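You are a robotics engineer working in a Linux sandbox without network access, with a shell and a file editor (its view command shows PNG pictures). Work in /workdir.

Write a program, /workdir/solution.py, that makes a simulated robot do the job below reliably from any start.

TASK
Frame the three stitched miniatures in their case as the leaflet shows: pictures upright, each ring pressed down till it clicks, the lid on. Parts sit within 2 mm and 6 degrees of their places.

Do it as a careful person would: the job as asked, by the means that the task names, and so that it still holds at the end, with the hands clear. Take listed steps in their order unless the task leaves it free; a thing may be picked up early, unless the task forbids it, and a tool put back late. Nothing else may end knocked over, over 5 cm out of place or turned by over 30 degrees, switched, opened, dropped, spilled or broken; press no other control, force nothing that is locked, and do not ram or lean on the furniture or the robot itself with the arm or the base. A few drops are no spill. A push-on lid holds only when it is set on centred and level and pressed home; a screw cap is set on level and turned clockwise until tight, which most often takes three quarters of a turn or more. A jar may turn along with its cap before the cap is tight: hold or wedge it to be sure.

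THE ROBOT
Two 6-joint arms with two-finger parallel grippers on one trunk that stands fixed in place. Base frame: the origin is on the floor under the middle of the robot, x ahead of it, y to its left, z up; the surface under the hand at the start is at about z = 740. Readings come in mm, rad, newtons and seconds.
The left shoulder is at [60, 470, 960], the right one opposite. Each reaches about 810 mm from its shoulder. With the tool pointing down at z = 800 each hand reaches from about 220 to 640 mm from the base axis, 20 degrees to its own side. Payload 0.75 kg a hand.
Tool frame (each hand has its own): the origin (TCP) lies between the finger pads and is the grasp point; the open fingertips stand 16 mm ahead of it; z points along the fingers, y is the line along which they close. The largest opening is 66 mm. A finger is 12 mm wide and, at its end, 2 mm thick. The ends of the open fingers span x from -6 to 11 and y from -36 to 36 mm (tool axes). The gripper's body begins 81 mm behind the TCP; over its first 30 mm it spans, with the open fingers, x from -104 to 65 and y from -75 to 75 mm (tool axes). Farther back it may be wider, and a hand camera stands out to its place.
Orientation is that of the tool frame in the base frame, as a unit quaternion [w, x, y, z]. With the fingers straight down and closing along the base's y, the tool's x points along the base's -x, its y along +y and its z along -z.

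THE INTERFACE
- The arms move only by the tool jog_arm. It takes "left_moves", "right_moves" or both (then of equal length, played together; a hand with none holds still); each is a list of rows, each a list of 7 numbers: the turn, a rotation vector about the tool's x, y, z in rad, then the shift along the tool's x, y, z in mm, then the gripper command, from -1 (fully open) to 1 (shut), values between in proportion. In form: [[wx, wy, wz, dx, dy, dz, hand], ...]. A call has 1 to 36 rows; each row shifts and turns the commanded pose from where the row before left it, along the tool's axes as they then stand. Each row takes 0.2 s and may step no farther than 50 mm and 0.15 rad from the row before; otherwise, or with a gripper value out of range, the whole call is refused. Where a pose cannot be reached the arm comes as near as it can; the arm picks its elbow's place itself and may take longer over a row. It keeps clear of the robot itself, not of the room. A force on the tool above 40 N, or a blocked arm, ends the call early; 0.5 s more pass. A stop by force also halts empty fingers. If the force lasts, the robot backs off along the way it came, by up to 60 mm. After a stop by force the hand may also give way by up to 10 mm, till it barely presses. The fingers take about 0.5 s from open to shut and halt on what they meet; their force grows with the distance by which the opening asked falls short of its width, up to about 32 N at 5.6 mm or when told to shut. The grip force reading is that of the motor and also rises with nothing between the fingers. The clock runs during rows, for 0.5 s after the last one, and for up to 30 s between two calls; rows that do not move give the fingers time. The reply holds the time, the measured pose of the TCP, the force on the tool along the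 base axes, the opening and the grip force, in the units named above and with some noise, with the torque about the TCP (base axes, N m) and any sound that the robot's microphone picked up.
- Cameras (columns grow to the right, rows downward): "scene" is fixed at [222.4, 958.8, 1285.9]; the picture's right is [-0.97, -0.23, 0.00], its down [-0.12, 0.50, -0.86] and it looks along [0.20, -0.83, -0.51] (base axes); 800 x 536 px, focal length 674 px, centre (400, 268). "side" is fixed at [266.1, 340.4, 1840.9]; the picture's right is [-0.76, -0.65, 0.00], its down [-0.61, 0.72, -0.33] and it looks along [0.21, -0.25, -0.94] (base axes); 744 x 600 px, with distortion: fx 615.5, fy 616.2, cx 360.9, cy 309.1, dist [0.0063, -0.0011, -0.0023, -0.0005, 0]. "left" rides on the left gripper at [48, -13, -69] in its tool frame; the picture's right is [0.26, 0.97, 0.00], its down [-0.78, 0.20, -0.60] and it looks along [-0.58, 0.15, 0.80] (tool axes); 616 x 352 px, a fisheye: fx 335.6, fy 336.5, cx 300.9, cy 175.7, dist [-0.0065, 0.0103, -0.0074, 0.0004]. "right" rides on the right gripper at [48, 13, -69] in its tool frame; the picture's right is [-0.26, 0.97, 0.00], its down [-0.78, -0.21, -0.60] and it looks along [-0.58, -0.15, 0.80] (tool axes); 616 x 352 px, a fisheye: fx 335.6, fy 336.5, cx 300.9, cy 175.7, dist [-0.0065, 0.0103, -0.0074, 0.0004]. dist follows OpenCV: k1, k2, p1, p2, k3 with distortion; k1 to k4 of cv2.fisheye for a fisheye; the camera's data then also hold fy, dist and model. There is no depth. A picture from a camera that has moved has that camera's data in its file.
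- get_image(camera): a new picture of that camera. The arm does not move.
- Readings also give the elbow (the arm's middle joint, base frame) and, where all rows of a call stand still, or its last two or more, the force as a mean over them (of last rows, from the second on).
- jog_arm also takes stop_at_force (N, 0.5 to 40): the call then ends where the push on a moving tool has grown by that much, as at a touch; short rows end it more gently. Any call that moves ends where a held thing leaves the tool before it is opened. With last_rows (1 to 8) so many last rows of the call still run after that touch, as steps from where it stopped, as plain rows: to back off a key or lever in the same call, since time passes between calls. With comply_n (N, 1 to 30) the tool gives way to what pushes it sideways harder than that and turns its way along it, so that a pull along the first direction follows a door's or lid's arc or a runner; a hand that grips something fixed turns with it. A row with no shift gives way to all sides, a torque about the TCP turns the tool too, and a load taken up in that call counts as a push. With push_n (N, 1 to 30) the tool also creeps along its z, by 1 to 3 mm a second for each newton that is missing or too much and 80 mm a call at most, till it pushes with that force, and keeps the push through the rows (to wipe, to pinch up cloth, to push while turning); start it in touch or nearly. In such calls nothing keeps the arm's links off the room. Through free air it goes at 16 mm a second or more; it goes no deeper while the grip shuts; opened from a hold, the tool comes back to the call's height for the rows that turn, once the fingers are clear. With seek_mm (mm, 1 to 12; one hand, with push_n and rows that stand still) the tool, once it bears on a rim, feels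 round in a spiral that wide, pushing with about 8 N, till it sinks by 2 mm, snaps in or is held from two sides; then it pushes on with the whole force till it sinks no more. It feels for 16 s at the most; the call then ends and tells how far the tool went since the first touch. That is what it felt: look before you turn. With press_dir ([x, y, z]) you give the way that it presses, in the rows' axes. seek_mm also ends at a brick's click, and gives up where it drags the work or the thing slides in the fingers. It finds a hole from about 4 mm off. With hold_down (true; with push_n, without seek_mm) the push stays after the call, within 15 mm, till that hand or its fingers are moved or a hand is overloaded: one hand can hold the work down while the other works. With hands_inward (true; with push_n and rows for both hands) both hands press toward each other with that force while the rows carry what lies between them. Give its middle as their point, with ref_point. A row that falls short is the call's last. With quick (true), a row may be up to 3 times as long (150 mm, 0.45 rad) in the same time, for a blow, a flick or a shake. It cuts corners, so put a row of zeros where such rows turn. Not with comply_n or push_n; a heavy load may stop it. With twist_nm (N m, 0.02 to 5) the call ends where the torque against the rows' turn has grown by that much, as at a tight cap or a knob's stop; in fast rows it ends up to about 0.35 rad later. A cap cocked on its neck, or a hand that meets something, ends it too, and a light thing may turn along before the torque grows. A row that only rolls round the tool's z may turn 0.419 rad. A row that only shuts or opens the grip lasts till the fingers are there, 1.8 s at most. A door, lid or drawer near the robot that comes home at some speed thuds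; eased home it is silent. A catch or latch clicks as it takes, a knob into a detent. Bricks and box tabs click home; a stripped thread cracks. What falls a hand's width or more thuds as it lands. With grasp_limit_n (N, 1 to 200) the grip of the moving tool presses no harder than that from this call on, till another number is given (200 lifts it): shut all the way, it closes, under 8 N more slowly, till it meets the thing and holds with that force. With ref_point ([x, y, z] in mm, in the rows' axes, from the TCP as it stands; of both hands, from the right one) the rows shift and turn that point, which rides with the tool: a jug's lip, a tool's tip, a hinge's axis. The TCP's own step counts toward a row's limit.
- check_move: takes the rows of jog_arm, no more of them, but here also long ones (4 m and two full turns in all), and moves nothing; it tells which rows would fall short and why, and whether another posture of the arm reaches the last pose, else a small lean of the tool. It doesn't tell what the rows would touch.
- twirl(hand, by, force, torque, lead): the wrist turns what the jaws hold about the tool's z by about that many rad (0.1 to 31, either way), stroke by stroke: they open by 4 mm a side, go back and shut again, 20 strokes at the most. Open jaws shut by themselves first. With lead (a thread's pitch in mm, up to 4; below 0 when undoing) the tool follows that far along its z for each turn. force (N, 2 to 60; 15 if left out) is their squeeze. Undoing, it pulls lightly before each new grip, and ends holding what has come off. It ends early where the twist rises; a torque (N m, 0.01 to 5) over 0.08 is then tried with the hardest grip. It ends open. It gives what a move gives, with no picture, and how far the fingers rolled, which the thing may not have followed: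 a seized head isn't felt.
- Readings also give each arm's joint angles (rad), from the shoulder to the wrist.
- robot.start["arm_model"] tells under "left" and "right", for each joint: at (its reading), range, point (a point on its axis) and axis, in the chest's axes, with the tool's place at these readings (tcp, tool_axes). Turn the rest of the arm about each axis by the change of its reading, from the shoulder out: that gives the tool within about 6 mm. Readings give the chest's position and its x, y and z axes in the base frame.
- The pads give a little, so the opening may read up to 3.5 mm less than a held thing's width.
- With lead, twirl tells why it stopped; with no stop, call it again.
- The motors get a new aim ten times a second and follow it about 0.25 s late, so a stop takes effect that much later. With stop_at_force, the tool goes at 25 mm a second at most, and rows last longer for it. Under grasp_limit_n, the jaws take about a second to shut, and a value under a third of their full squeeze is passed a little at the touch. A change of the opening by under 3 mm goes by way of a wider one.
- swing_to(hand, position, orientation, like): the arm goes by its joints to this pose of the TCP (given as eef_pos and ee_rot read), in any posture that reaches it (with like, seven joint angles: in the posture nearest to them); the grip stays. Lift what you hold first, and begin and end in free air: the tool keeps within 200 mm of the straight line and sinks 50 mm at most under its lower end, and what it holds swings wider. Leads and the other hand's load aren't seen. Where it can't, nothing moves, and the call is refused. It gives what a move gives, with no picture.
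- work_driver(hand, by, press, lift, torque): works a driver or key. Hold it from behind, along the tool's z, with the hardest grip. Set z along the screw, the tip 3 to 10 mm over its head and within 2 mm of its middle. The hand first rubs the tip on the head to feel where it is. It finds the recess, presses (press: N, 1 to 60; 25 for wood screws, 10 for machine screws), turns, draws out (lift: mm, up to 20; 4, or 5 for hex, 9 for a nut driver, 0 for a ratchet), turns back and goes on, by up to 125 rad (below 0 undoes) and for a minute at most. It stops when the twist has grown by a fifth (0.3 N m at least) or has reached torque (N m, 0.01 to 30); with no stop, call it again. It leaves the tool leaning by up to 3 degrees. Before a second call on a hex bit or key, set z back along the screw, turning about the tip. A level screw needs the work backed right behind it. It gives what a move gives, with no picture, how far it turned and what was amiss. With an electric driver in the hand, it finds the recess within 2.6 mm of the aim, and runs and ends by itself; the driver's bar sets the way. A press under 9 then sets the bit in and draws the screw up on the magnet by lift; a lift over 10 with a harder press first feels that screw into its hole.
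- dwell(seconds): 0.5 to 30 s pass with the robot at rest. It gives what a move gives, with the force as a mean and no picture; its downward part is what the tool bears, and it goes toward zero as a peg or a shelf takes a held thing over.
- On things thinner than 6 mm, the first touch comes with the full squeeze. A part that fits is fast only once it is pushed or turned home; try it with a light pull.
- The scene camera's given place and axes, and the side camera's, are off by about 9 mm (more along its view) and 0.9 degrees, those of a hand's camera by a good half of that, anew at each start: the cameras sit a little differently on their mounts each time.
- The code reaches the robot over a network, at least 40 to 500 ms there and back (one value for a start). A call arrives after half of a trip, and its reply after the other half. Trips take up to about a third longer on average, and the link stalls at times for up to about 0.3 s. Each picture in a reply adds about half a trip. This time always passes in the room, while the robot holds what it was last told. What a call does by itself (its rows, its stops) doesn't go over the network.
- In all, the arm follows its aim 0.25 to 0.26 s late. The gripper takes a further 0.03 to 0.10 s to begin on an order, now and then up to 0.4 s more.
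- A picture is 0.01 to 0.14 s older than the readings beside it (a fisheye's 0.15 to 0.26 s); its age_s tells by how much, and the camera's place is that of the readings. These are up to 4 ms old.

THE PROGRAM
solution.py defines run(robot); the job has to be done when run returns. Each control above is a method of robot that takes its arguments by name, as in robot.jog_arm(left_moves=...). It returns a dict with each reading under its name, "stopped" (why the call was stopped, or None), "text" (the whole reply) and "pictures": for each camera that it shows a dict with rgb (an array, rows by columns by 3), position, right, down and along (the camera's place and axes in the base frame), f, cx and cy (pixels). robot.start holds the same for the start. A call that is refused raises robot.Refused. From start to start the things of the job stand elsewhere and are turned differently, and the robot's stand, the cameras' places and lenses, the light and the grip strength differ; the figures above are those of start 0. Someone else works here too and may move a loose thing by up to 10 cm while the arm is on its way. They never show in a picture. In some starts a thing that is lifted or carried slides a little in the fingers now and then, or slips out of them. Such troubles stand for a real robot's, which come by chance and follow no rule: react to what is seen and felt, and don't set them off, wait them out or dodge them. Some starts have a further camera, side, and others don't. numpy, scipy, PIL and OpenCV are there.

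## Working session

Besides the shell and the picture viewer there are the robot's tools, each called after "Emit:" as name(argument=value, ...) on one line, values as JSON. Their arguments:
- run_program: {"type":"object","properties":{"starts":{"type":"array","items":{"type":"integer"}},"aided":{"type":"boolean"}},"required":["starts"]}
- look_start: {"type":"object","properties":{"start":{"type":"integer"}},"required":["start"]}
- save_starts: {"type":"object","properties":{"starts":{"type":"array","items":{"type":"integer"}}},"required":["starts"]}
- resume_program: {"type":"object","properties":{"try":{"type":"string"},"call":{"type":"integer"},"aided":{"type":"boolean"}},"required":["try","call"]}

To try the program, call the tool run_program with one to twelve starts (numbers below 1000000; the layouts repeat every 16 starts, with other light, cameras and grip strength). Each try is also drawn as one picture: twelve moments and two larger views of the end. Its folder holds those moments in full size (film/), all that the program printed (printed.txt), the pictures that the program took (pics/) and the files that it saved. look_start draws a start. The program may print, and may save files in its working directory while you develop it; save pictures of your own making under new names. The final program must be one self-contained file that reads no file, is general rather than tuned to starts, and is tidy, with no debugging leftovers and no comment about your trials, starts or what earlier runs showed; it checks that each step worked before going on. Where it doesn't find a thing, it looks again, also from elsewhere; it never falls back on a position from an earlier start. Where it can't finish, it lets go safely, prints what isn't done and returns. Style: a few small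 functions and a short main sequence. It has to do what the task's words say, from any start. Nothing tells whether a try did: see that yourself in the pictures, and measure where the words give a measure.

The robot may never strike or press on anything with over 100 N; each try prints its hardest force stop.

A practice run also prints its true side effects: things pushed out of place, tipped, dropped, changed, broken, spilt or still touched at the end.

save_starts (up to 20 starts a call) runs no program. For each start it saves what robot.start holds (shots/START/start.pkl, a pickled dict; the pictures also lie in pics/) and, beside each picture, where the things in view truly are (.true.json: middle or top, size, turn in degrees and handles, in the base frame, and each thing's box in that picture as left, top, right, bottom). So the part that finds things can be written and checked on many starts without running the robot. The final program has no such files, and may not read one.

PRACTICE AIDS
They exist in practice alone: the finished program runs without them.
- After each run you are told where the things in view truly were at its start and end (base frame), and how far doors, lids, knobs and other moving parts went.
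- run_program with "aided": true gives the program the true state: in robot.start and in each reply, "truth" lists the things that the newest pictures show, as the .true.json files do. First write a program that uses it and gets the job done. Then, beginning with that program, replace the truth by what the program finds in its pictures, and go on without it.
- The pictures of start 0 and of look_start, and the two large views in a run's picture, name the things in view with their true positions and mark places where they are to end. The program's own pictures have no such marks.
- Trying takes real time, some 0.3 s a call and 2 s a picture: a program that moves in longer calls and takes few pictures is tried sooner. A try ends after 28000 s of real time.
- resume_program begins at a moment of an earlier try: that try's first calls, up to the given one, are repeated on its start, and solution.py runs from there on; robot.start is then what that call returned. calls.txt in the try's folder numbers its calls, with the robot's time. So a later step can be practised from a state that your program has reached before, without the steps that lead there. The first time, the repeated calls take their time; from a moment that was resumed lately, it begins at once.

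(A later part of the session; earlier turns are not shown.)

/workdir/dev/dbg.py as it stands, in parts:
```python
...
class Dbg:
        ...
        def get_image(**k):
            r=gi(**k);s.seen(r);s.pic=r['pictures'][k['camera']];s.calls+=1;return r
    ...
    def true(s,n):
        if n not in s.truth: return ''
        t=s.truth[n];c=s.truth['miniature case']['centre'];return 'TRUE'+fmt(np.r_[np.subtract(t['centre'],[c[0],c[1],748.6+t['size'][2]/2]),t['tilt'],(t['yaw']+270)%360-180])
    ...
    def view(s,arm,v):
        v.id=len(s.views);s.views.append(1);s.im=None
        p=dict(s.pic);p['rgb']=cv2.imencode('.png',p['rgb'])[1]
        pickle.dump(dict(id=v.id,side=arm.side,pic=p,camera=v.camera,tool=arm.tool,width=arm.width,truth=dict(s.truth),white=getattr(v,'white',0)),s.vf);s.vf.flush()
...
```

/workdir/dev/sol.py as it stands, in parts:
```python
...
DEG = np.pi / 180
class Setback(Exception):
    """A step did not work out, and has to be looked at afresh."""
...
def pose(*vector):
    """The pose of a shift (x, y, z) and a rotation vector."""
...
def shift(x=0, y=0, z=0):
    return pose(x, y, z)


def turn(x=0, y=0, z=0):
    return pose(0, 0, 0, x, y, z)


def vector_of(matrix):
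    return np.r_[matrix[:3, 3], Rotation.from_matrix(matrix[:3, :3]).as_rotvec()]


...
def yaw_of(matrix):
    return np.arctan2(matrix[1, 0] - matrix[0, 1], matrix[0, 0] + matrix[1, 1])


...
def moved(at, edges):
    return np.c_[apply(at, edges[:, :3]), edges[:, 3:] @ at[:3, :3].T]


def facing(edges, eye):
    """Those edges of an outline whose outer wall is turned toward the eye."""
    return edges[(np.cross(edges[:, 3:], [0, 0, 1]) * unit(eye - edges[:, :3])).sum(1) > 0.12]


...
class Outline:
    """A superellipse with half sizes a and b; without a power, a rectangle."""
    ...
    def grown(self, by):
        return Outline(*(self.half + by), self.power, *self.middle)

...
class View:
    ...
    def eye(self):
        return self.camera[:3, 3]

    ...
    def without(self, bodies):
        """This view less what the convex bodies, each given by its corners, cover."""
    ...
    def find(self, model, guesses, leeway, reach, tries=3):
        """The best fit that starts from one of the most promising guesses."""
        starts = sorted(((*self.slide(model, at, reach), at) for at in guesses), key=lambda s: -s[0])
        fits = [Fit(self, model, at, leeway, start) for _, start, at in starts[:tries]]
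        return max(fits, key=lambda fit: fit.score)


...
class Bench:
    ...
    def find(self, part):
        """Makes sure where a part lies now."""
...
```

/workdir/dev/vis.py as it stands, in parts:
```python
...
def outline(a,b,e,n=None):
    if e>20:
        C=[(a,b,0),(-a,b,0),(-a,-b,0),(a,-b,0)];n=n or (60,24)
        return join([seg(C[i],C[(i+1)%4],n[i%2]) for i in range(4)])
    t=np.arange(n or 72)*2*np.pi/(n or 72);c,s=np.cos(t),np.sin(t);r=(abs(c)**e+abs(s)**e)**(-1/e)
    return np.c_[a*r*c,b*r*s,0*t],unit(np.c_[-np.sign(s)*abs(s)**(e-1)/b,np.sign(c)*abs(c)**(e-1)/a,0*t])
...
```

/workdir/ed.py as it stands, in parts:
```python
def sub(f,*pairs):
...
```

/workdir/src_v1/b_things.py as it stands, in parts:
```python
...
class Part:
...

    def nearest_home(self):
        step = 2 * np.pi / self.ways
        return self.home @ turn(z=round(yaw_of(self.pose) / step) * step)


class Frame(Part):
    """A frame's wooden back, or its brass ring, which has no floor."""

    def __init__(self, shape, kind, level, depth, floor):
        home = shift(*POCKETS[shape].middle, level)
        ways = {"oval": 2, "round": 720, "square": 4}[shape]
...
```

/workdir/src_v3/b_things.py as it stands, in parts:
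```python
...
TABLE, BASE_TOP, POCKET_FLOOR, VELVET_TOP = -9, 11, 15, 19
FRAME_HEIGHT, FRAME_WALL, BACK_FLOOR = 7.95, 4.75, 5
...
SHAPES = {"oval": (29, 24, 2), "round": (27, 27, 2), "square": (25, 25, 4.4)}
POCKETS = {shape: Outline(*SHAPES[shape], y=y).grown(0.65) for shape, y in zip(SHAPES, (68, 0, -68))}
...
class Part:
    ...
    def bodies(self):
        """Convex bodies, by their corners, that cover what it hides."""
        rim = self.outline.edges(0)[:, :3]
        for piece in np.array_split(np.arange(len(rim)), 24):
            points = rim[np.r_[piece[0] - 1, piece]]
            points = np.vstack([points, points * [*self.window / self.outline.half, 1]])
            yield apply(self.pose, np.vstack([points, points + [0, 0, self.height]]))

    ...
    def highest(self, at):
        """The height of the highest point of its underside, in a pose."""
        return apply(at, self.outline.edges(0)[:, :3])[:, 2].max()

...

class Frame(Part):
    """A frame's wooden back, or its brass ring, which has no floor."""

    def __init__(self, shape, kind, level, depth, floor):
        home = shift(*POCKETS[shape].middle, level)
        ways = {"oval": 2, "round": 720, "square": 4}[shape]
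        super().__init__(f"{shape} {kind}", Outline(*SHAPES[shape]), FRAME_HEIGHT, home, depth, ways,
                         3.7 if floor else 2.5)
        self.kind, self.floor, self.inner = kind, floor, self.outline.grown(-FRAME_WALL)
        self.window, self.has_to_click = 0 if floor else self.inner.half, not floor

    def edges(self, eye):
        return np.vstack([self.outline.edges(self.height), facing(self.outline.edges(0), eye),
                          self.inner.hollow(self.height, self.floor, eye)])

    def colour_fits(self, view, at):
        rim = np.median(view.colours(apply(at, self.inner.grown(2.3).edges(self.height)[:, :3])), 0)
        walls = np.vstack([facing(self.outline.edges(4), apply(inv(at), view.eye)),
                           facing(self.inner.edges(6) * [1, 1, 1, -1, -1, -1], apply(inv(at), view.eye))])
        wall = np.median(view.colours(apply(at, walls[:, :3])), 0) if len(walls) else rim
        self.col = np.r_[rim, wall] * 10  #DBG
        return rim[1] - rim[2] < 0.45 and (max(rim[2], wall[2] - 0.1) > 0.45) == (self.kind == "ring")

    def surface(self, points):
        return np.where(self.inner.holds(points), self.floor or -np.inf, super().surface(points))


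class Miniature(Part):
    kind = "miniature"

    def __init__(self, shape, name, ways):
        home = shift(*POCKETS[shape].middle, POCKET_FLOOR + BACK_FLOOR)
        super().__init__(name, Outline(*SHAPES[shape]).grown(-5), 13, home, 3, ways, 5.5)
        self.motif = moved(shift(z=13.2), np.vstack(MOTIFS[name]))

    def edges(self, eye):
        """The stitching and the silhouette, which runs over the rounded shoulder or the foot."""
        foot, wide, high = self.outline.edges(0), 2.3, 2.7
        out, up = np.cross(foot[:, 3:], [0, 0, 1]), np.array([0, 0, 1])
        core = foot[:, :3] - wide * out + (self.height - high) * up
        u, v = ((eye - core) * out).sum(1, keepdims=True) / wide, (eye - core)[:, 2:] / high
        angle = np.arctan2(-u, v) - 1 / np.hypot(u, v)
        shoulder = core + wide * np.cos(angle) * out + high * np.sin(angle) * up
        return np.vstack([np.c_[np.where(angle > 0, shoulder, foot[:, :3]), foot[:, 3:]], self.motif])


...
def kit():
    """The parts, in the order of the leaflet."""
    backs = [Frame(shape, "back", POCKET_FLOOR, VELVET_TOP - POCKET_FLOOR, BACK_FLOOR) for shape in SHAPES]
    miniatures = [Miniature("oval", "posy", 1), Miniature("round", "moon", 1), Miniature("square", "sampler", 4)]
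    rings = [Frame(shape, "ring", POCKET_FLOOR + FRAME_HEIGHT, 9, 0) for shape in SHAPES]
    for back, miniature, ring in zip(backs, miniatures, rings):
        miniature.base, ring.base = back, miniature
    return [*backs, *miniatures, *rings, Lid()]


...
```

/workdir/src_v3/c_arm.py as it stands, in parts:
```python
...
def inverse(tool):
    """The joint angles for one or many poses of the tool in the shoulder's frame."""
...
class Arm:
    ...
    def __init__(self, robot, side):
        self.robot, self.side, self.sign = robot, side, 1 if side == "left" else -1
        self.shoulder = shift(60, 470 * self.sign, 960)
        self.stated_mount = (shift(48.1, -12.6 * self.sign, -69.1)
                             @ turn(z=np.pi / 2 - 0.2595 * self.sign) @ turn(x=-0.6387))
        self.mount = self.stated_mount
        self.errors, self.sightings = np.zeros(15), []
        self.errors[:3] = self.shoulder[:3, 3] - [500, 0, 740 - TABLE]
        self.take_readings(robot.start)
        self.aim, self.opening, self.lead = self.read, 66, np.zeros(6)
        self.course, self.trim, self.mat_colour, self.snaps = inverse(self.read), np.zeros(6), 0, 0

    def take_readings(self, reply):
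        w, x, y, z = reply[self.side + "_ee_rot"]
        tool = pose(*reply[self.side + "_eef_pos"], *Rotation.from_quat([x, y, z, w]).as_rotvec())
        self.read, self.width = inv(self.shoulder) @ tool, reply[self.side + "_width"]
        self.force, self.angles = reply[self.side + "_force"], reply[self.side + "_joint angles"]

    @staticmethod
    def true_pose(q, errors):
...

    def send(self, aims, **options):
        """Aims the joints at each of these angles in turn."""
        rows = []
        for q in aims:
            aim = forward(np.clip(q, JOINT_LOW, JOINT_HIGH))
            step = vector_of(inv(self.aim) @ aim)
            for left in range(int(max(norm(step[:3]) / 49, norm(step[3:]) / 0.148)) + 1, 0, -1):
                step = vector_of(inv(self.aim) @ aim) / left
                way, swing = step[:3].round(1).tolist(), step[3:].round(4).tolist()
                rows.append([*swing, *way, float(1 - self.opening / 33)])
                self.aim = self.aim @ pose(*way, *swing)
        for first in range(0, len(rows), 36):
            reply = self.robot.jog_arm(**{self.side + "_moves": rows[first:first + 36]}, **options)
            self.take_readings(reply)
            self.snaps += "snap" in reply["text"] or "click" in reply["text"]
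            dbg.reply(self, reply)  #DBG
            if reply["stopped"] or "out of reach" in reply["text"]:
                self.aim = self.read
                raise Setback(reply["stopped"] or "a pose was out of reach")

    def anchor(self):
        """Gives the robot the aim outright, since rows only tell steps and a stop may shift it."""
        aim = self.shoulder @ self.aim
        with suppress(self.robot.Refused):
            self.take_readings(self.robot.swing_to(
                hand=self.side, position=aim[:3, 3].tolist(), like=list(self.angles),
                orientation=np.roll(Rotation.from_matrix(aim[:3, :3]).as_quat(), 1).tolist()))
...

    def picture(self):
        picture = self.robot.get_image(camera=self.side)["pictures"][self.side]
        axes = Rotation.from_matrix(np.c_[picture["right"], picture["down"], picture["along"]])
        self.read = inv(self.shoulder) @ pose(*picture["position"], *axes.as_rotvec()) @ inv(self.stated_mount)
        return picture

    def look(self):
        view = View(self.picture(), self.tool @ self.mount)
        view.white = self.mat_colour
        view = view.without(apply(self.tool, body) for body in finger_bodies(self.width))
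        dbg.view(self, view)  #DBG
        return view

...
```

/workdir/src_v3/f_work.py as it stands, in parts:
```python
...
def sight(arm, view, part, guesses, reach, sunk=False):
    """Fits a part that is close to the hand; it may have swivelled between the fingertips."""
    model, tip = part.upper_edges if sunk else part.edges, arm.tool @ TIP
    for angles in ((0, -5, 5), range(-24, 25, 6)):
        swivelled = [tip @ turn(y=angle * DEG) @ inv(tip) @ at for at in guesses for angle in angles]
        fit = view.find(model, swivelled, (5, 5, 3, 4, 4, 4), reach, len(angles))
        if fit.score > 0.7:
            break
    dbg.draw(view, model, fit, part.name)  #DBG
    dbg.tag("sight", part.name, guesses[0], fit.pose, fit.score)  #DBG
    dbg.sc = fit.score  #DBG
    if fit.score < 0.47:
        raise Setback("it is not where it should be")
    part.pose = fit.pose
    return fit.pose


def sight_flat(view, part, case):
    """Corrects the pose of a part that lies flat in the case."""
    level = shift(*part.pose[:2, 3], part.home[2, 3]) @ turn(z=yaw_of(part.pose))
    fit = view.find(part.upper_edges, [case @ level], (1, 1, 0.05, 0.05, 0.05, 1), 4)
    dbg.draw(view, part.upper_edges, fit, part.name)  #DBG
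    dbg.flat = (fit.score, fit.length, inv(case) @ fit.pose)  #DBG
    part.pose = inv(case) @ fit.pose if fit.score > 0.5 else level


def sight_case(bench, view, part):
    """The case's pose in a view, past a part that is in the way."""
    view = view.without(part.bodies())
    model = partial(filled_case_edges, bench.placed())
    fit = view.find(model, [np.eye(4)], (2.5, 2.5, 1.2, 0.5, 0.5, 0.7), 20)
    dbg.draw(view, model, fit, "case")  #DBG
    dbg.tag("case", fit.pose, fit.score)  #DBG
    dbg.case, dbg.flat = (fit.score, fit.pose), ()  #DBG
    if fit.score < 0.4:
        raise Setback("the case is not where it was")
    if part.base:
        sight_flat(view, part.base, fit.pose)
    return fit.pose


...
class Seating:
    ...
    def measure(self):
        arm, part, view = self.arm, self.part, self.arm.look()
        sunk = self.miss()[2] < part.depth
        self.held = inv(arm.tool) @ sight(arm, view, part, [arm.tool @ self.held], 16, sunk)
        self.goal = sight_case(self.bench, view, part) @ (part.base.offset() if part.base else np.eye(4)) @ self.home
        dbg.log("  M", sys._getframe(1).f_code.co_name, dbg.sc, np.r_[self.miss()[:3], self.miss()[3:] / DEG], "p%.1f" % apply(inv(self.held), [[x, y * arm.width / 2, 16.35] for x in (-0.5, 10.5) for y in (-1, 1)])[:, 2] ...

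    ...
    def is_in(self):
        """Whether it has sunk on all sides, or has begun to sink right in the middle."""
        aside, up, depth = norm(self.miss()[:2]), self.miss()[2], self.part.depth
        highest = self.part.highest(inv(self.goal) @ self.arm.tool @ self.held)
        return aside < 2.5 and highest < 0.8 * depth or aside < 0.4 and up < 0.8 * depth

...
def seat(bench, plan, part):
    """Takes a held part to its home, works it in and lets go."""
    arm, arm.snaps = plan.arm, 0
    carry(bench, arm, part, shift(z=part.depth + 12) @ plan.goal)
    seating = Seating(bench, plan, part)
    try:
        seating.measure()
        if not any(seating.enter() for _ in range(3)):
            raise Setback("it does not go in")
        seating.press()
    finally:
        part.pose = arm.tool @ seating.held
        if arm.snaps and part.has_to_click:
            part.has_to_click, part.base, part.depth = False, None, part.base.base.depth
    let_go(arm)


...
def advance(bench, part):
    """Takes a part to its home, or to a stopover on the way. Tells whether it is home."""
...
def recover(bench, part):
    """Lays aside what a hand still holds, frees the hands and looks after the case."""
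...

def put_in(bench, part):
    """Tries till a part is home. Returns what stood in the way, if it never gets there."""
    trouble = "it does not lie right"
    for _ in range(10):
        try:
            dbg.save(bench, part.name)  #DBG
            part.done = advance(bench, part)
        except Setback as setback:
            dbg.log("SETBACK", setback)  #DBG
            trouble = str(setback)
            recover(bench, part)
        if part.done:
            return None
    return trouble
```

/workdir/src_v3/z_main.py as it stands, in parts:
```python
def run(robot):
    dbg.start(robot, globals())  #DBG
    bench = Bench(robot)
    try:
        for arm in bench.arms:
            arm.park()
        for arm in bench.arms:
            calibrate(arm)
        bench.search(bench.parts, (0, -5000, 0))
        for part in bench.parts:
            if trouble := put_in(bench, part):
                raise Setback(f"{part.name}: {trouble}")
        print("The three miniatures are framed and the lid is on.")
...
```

```bash
cd /workdir; cat > t.py <<'E'
from ed import sub
sub('b_things.py',
'''    def offset(self):…step) * step))
''','''    def nearest_home(self):
        """Its home, in that one of its ways which is nearest to how it is turned now."""
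        step = 2 * np.pi / self.ways
        return self.home @ turn(z=round(yaw_of(self.pose) / step) * step)

    def offset(self):
        """How what goes on it has to follow it; never all the way round, lest small turns add up."""
        yaw = 0.5 * yaw_of(inv(self.nearest_home()) @ self.pose) if self.kind == "back" else 0
        return shift(*self.pose[:3, 3]) @ turn(z=yaw) @ inv(self.home)
''',
'''class Frame(Part):…not floor
''','''class Frame(Part):
    """A frame's wooden back."""
    kind, floor = "back", BACK_FLOOR

    def __init__(self, shape, level=POCKET_FLOOR, depth=VELVET_TOP - POCKET_FLOOR, pinch=3.7):
        home, ways = shift(*POCKETS[shape].middle, level), {"oval": 2, "round": 720, "square": 4}[shape]
        super().__init__(f"{shape} {self.kind}", Outline(*SHAPES[shape]), FRAME_HEIGHT, home, depth, ways, pinch)
        self.inner = self.outline.grown(-FRAME_WALL)
''',
'''class Miniature(Part):''','''class Ring(Frame):
    """A frame's brass ring: like the back, but without a floor."""
    kind, floor = "ring", 0

    def __init__(self, shape):
        super().__init__(shape, POCKET_FLOOR + FRAME_HEIGHT, 9, 2.5)
        self.window, self.has_to_click, self.motif = self.inner.half, True, np.zeros((0, 6))

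    def edges(self, eye):
        return super().edges(eye) if self.has_to_click else self.upper_edges(eye)

    def upper_edges(self, eye):
        near = facing(np.vstack([self.inner.edges(self.height), self.outline.edges(0)]), eye)
        return np.vstack([self.outline.edges(self.height), near, self.motif])

    def join(self):
        """Once it has clicked, it is one thing with its miniature and its back."""
        miniature, self.base, self.has_to_click = self.base, None, False
        self.pose = self.pose @ turn(z=yaw_of(inv(self.pose) @ miniature.pose))
        self.motif = moved(inv(self.home) @ miniature.home, miniature.motif)
        self.ways, self.depth = miniature.ways, miniature.base.depth


class Miniature(Part):''',
'''[Frame(shape, "back", POCKET_FLOOR, VELVET_TOP - POCKET_FLOOR, BACK_FLOOR) for''','[Frame(shape) for',
'''[Frame(shape, "ring", POCKET_FLOOR + FRAME_HEIGHT, 9, 0) for''','[Ring(shape) for')
sub('c_arm.py',
'''        self.mount = self.stated_mount
        self.errors, self.sightings = np.zeros(15), []''','''        self.mount, self.mount_gaps = self.stated_mount, []
        self.errors, self.sightings, self.snaps = np.zeros(15), [], 0''',
'''self.mat_colour, self.snaps = inverse(self.read), np.zeros(6), 0, 0''','''self.mat_colour = inverse(self.read), np.zeros(6), 0''',
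'''            self.snaps += "snap" in reply["text"] or "click" in reply["text"]
''','',
'''reply[self.side + "_joint angles"]
''','''reply[self.side + "_joint angles"]
        self.snaps += "snap" in reply["text"] or "click" in reply["text"]
''',
'''            reply = self.robot.jog_arm(**{self.side + "_moves": rows[first:first + 36]}, **options)
''','''            reply = self.robot.jog_arm(**{self.side + "_moves": rows[first:first + 36]})
''','def send(self, aims, **options):','def send(self, aims):',
'''    def picture(self):…return picture
''','''    def picture(self):
        """A new picture. Its camera's place tells the tool's pose more finely than the readings do."""
        reply = self.robot.get_image(camera=self.side)
        self.take_readings(reply)
        picture = reply["pictures"][self.side]
        axes = Rotation.from_matrix(np.c_[picture["right"], picture["down"], picture["along"]])
        tool = inv(self.shoulder) @ pose(*picture["position"], *axes.as_rotvec()) @ inv(self.stated_mount)
        self.mount_gaps.append(vector_of(inv(tool) @ self.read))
        self.read = tool @ pose(*np.mean(self.mount_gaps, 0))
        dbg.log("   gap", self.side, self.mount_gaps[-1] * [1, 1, 1, 1e3, 1e3, 1e3], self.snaps)  #DBG
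        return picture
''')
sub('f_work.py',
'''    """Corrects the pose of a part that lies flat in the case."""''','''    """Corrects the pose of a part that should lie flat in the case. Tells whether it may do so."""''',
'''if fit.score > 0.5 else level
''','''if fit.score > 0.5 else level
    return fit.score > 0.35 or fit.length < 45
''',
'''    if part.base:
        sight_flat(view, part.base, fit.pose)
    return fit.pose''','''    return fit.pose''',
'''def sight_case(bench, view, part):…part.bodies())
''','''def sight_case(bench, view):
    """The case's pose in a view."""
''',
'''        self.goal = sight_case(self.bench, view, part) @ (part.base.offset() if part.base else np.eye(4)) @ self.home
''','''        view = view.without(part.bodies())
        case = sight_case(self.bench, view)
        if part.base and not sight_flat(view, part.base, case) and self.miss()[2] > part.depth + 1.5:
            part.base.done = False
            raise Setback(f"the {part.base.name} does not lie ready for it")
        self.goal = case @ (part.base.offset() if part.base else np.eye(4)) @ self.home
''',
'''        return aside < 2.5 and highest < 0.8 * depth or aside < 0.4 and up < 0.8 * depth''',
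'''        return aside < 2.5 and highest < 0.8 * depth or aside < 0.4 and up < 0.8 * depth and highest < depth''',
'''            part.has_to_click, part.base, part.depth = False, None, part.base.base.depth
''','''            part.join()
''',
'''    home = inv(part.offset()) @ part.pose…    return True
''','''    home = part.nearest_home()
    sight(arm, view, part, [part.pose, home], 12, True)
    case = sight_case(bench, view.without(part.bodies()))
    part.pose = inv(case) @ part.pose
    miss = inv(home) @ part.pose
    dbg.log("RELEASED", part.name, dbg.sc, miss, "hi", part.highest(miss), dbg.true(part.name))  #DBG
    if norm(miss[:2, 3]) > 3 or not -3 < part.highest(miss) < 1.3 + part.height / 13:
        return False
    seen = sight_flat(view, part, case)
    miss = inv(home) @ part.pose
    dbg.log("   FLAT", *dbg.flat[:2], miss)  #DBG
    return seen and norm(miss[:2, 3]) < 1.8 and abs(yaw_of(miss)) < 3.2 * DEG
''',
'''def put_in(bench, part):…    return trouble
''','''def put_in(bench, part):
    """Tries till a part is seen to be home, and so is what it rests on."""
    part.done, trouble = False, "it does not lie right"
    for _ in range(10):
        if part.base and not part.base.done:
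            put_in(bench, part.base)
        try:
            part.done = advance(bench, part)
        except Setback as setback:
            dbg.log("SETBACK", setback)  #DBG
            trouble = str(setback)
            recover(bench, part)
        if part.done:
            return
    raise Setback(f"{part.name}: {trouble}")
''')
sub('z_main.py','''        for part in bench.parts:…{trouble}")
''','''        *contents, lid = bench.parts
        for part in contents:
            put_in(bench, part)
        for ring in contents[-3:-1]:    # a last look at the frames that were closed earlier
            put_in(bench, ring)
        put_in(bench, lid)
''')
E
python3 t.py; grep -n "options\|send(" src/*.py; python3 build.py; grep -h NOTE runs/0[12]*/log.txt | sed -E 's/^ *[0-9]+ +[0-9]+ c[0-9]+ v-?[0-9]+ //; s/[0-9.]+/N/g' | cut -c1-200 | sort | uniq -c | sort -rn | head -12
```

```text
src/c_arm.py:108:    def send(self, aims):
src/c_arm.py:143:        self.send(aims + aims[-1:])
src/c_arm.py:188:        self.send([inverse(self.aim)] * 3)
undefined set() unused {'_'}
    216 NOTE stops so far: N, the hardest at N N
     32 NOTE heard: snap
      4 NOTE stops so far: N, the hardest at N N stopped in row N (right hand): the force on the tool passed its limit at N N (the readings are from after the stop); the commanded pose is now the measured one
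      3 NOTE stopped in row N (right hand): the held thing left the tool; the commanded pose is now the measured one
      2 NOTE heard: snap stops so far: N, the hardest at N N
      1 NOTE stopped in row N (right hand): the force on the tool passed its limit at N N (the readings are from after the stop) (hand on the other arm); the commanded pose is now the measured one
      1 NOTE stopped in row N (left hand): the held thing left the tool; the commanded pose is now the measured one
      1 NOTE stopped in row N (left hand): the force on the tool passed its limit at N N (the readings are from after the stop); the commanded pose is now the measured one
      1 NOTE left hand out of reach, approached as far as the arm can: row N (row N: joint N at its end (N is at the shoulder); short by N mm and N rad)
```

```bash
cd /workdir; cat > t.py <<'E'
from ed import sub
sub('f_work.py','''    level = shift(*part.pose[:2, 3], part.home[2, 3]) @ turn(z=yaw_of(part.pose))
    fit = view.find(part.upper_edges, [case @ level], ''','''    level, centred = (shift(*at[:2, 3], part.home[2, 3]) @ turn(z=yaw_of(part.pose)) for at in (part.pose, part.home))
    fit = view.find(part.upper_edges, [case @ level, case @ centred], ''')
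sub('c_arm.py','''        for first in range(0, len(rows), 36):…"a pose was out of reach")
''','''        for first in range(0, len(rows), 36):
            if trouble := self.jog(rows[first:first + 36]):
                self.aim = self.read
                raise Setback(trouble)

    def jog(self, rows):
        """Plays the rows. Returns what went wrong, if anything."""
        try:
            reply = self.robot.jog_arm(**{self.side + "_moves": rows})
        except self.robot.Refused as refusal:
            return f"a move was refused: {refusal}"
        self.take_readings(reply)
        dbg.reply(self, reply)  #DBG
        return reply["stopped"] or "out of reach" in reply["text"] and "a pose was out of reach"
''')
E
python3 t.py; python3 build.py
```

```text
undefined set() unused {'_'}
```

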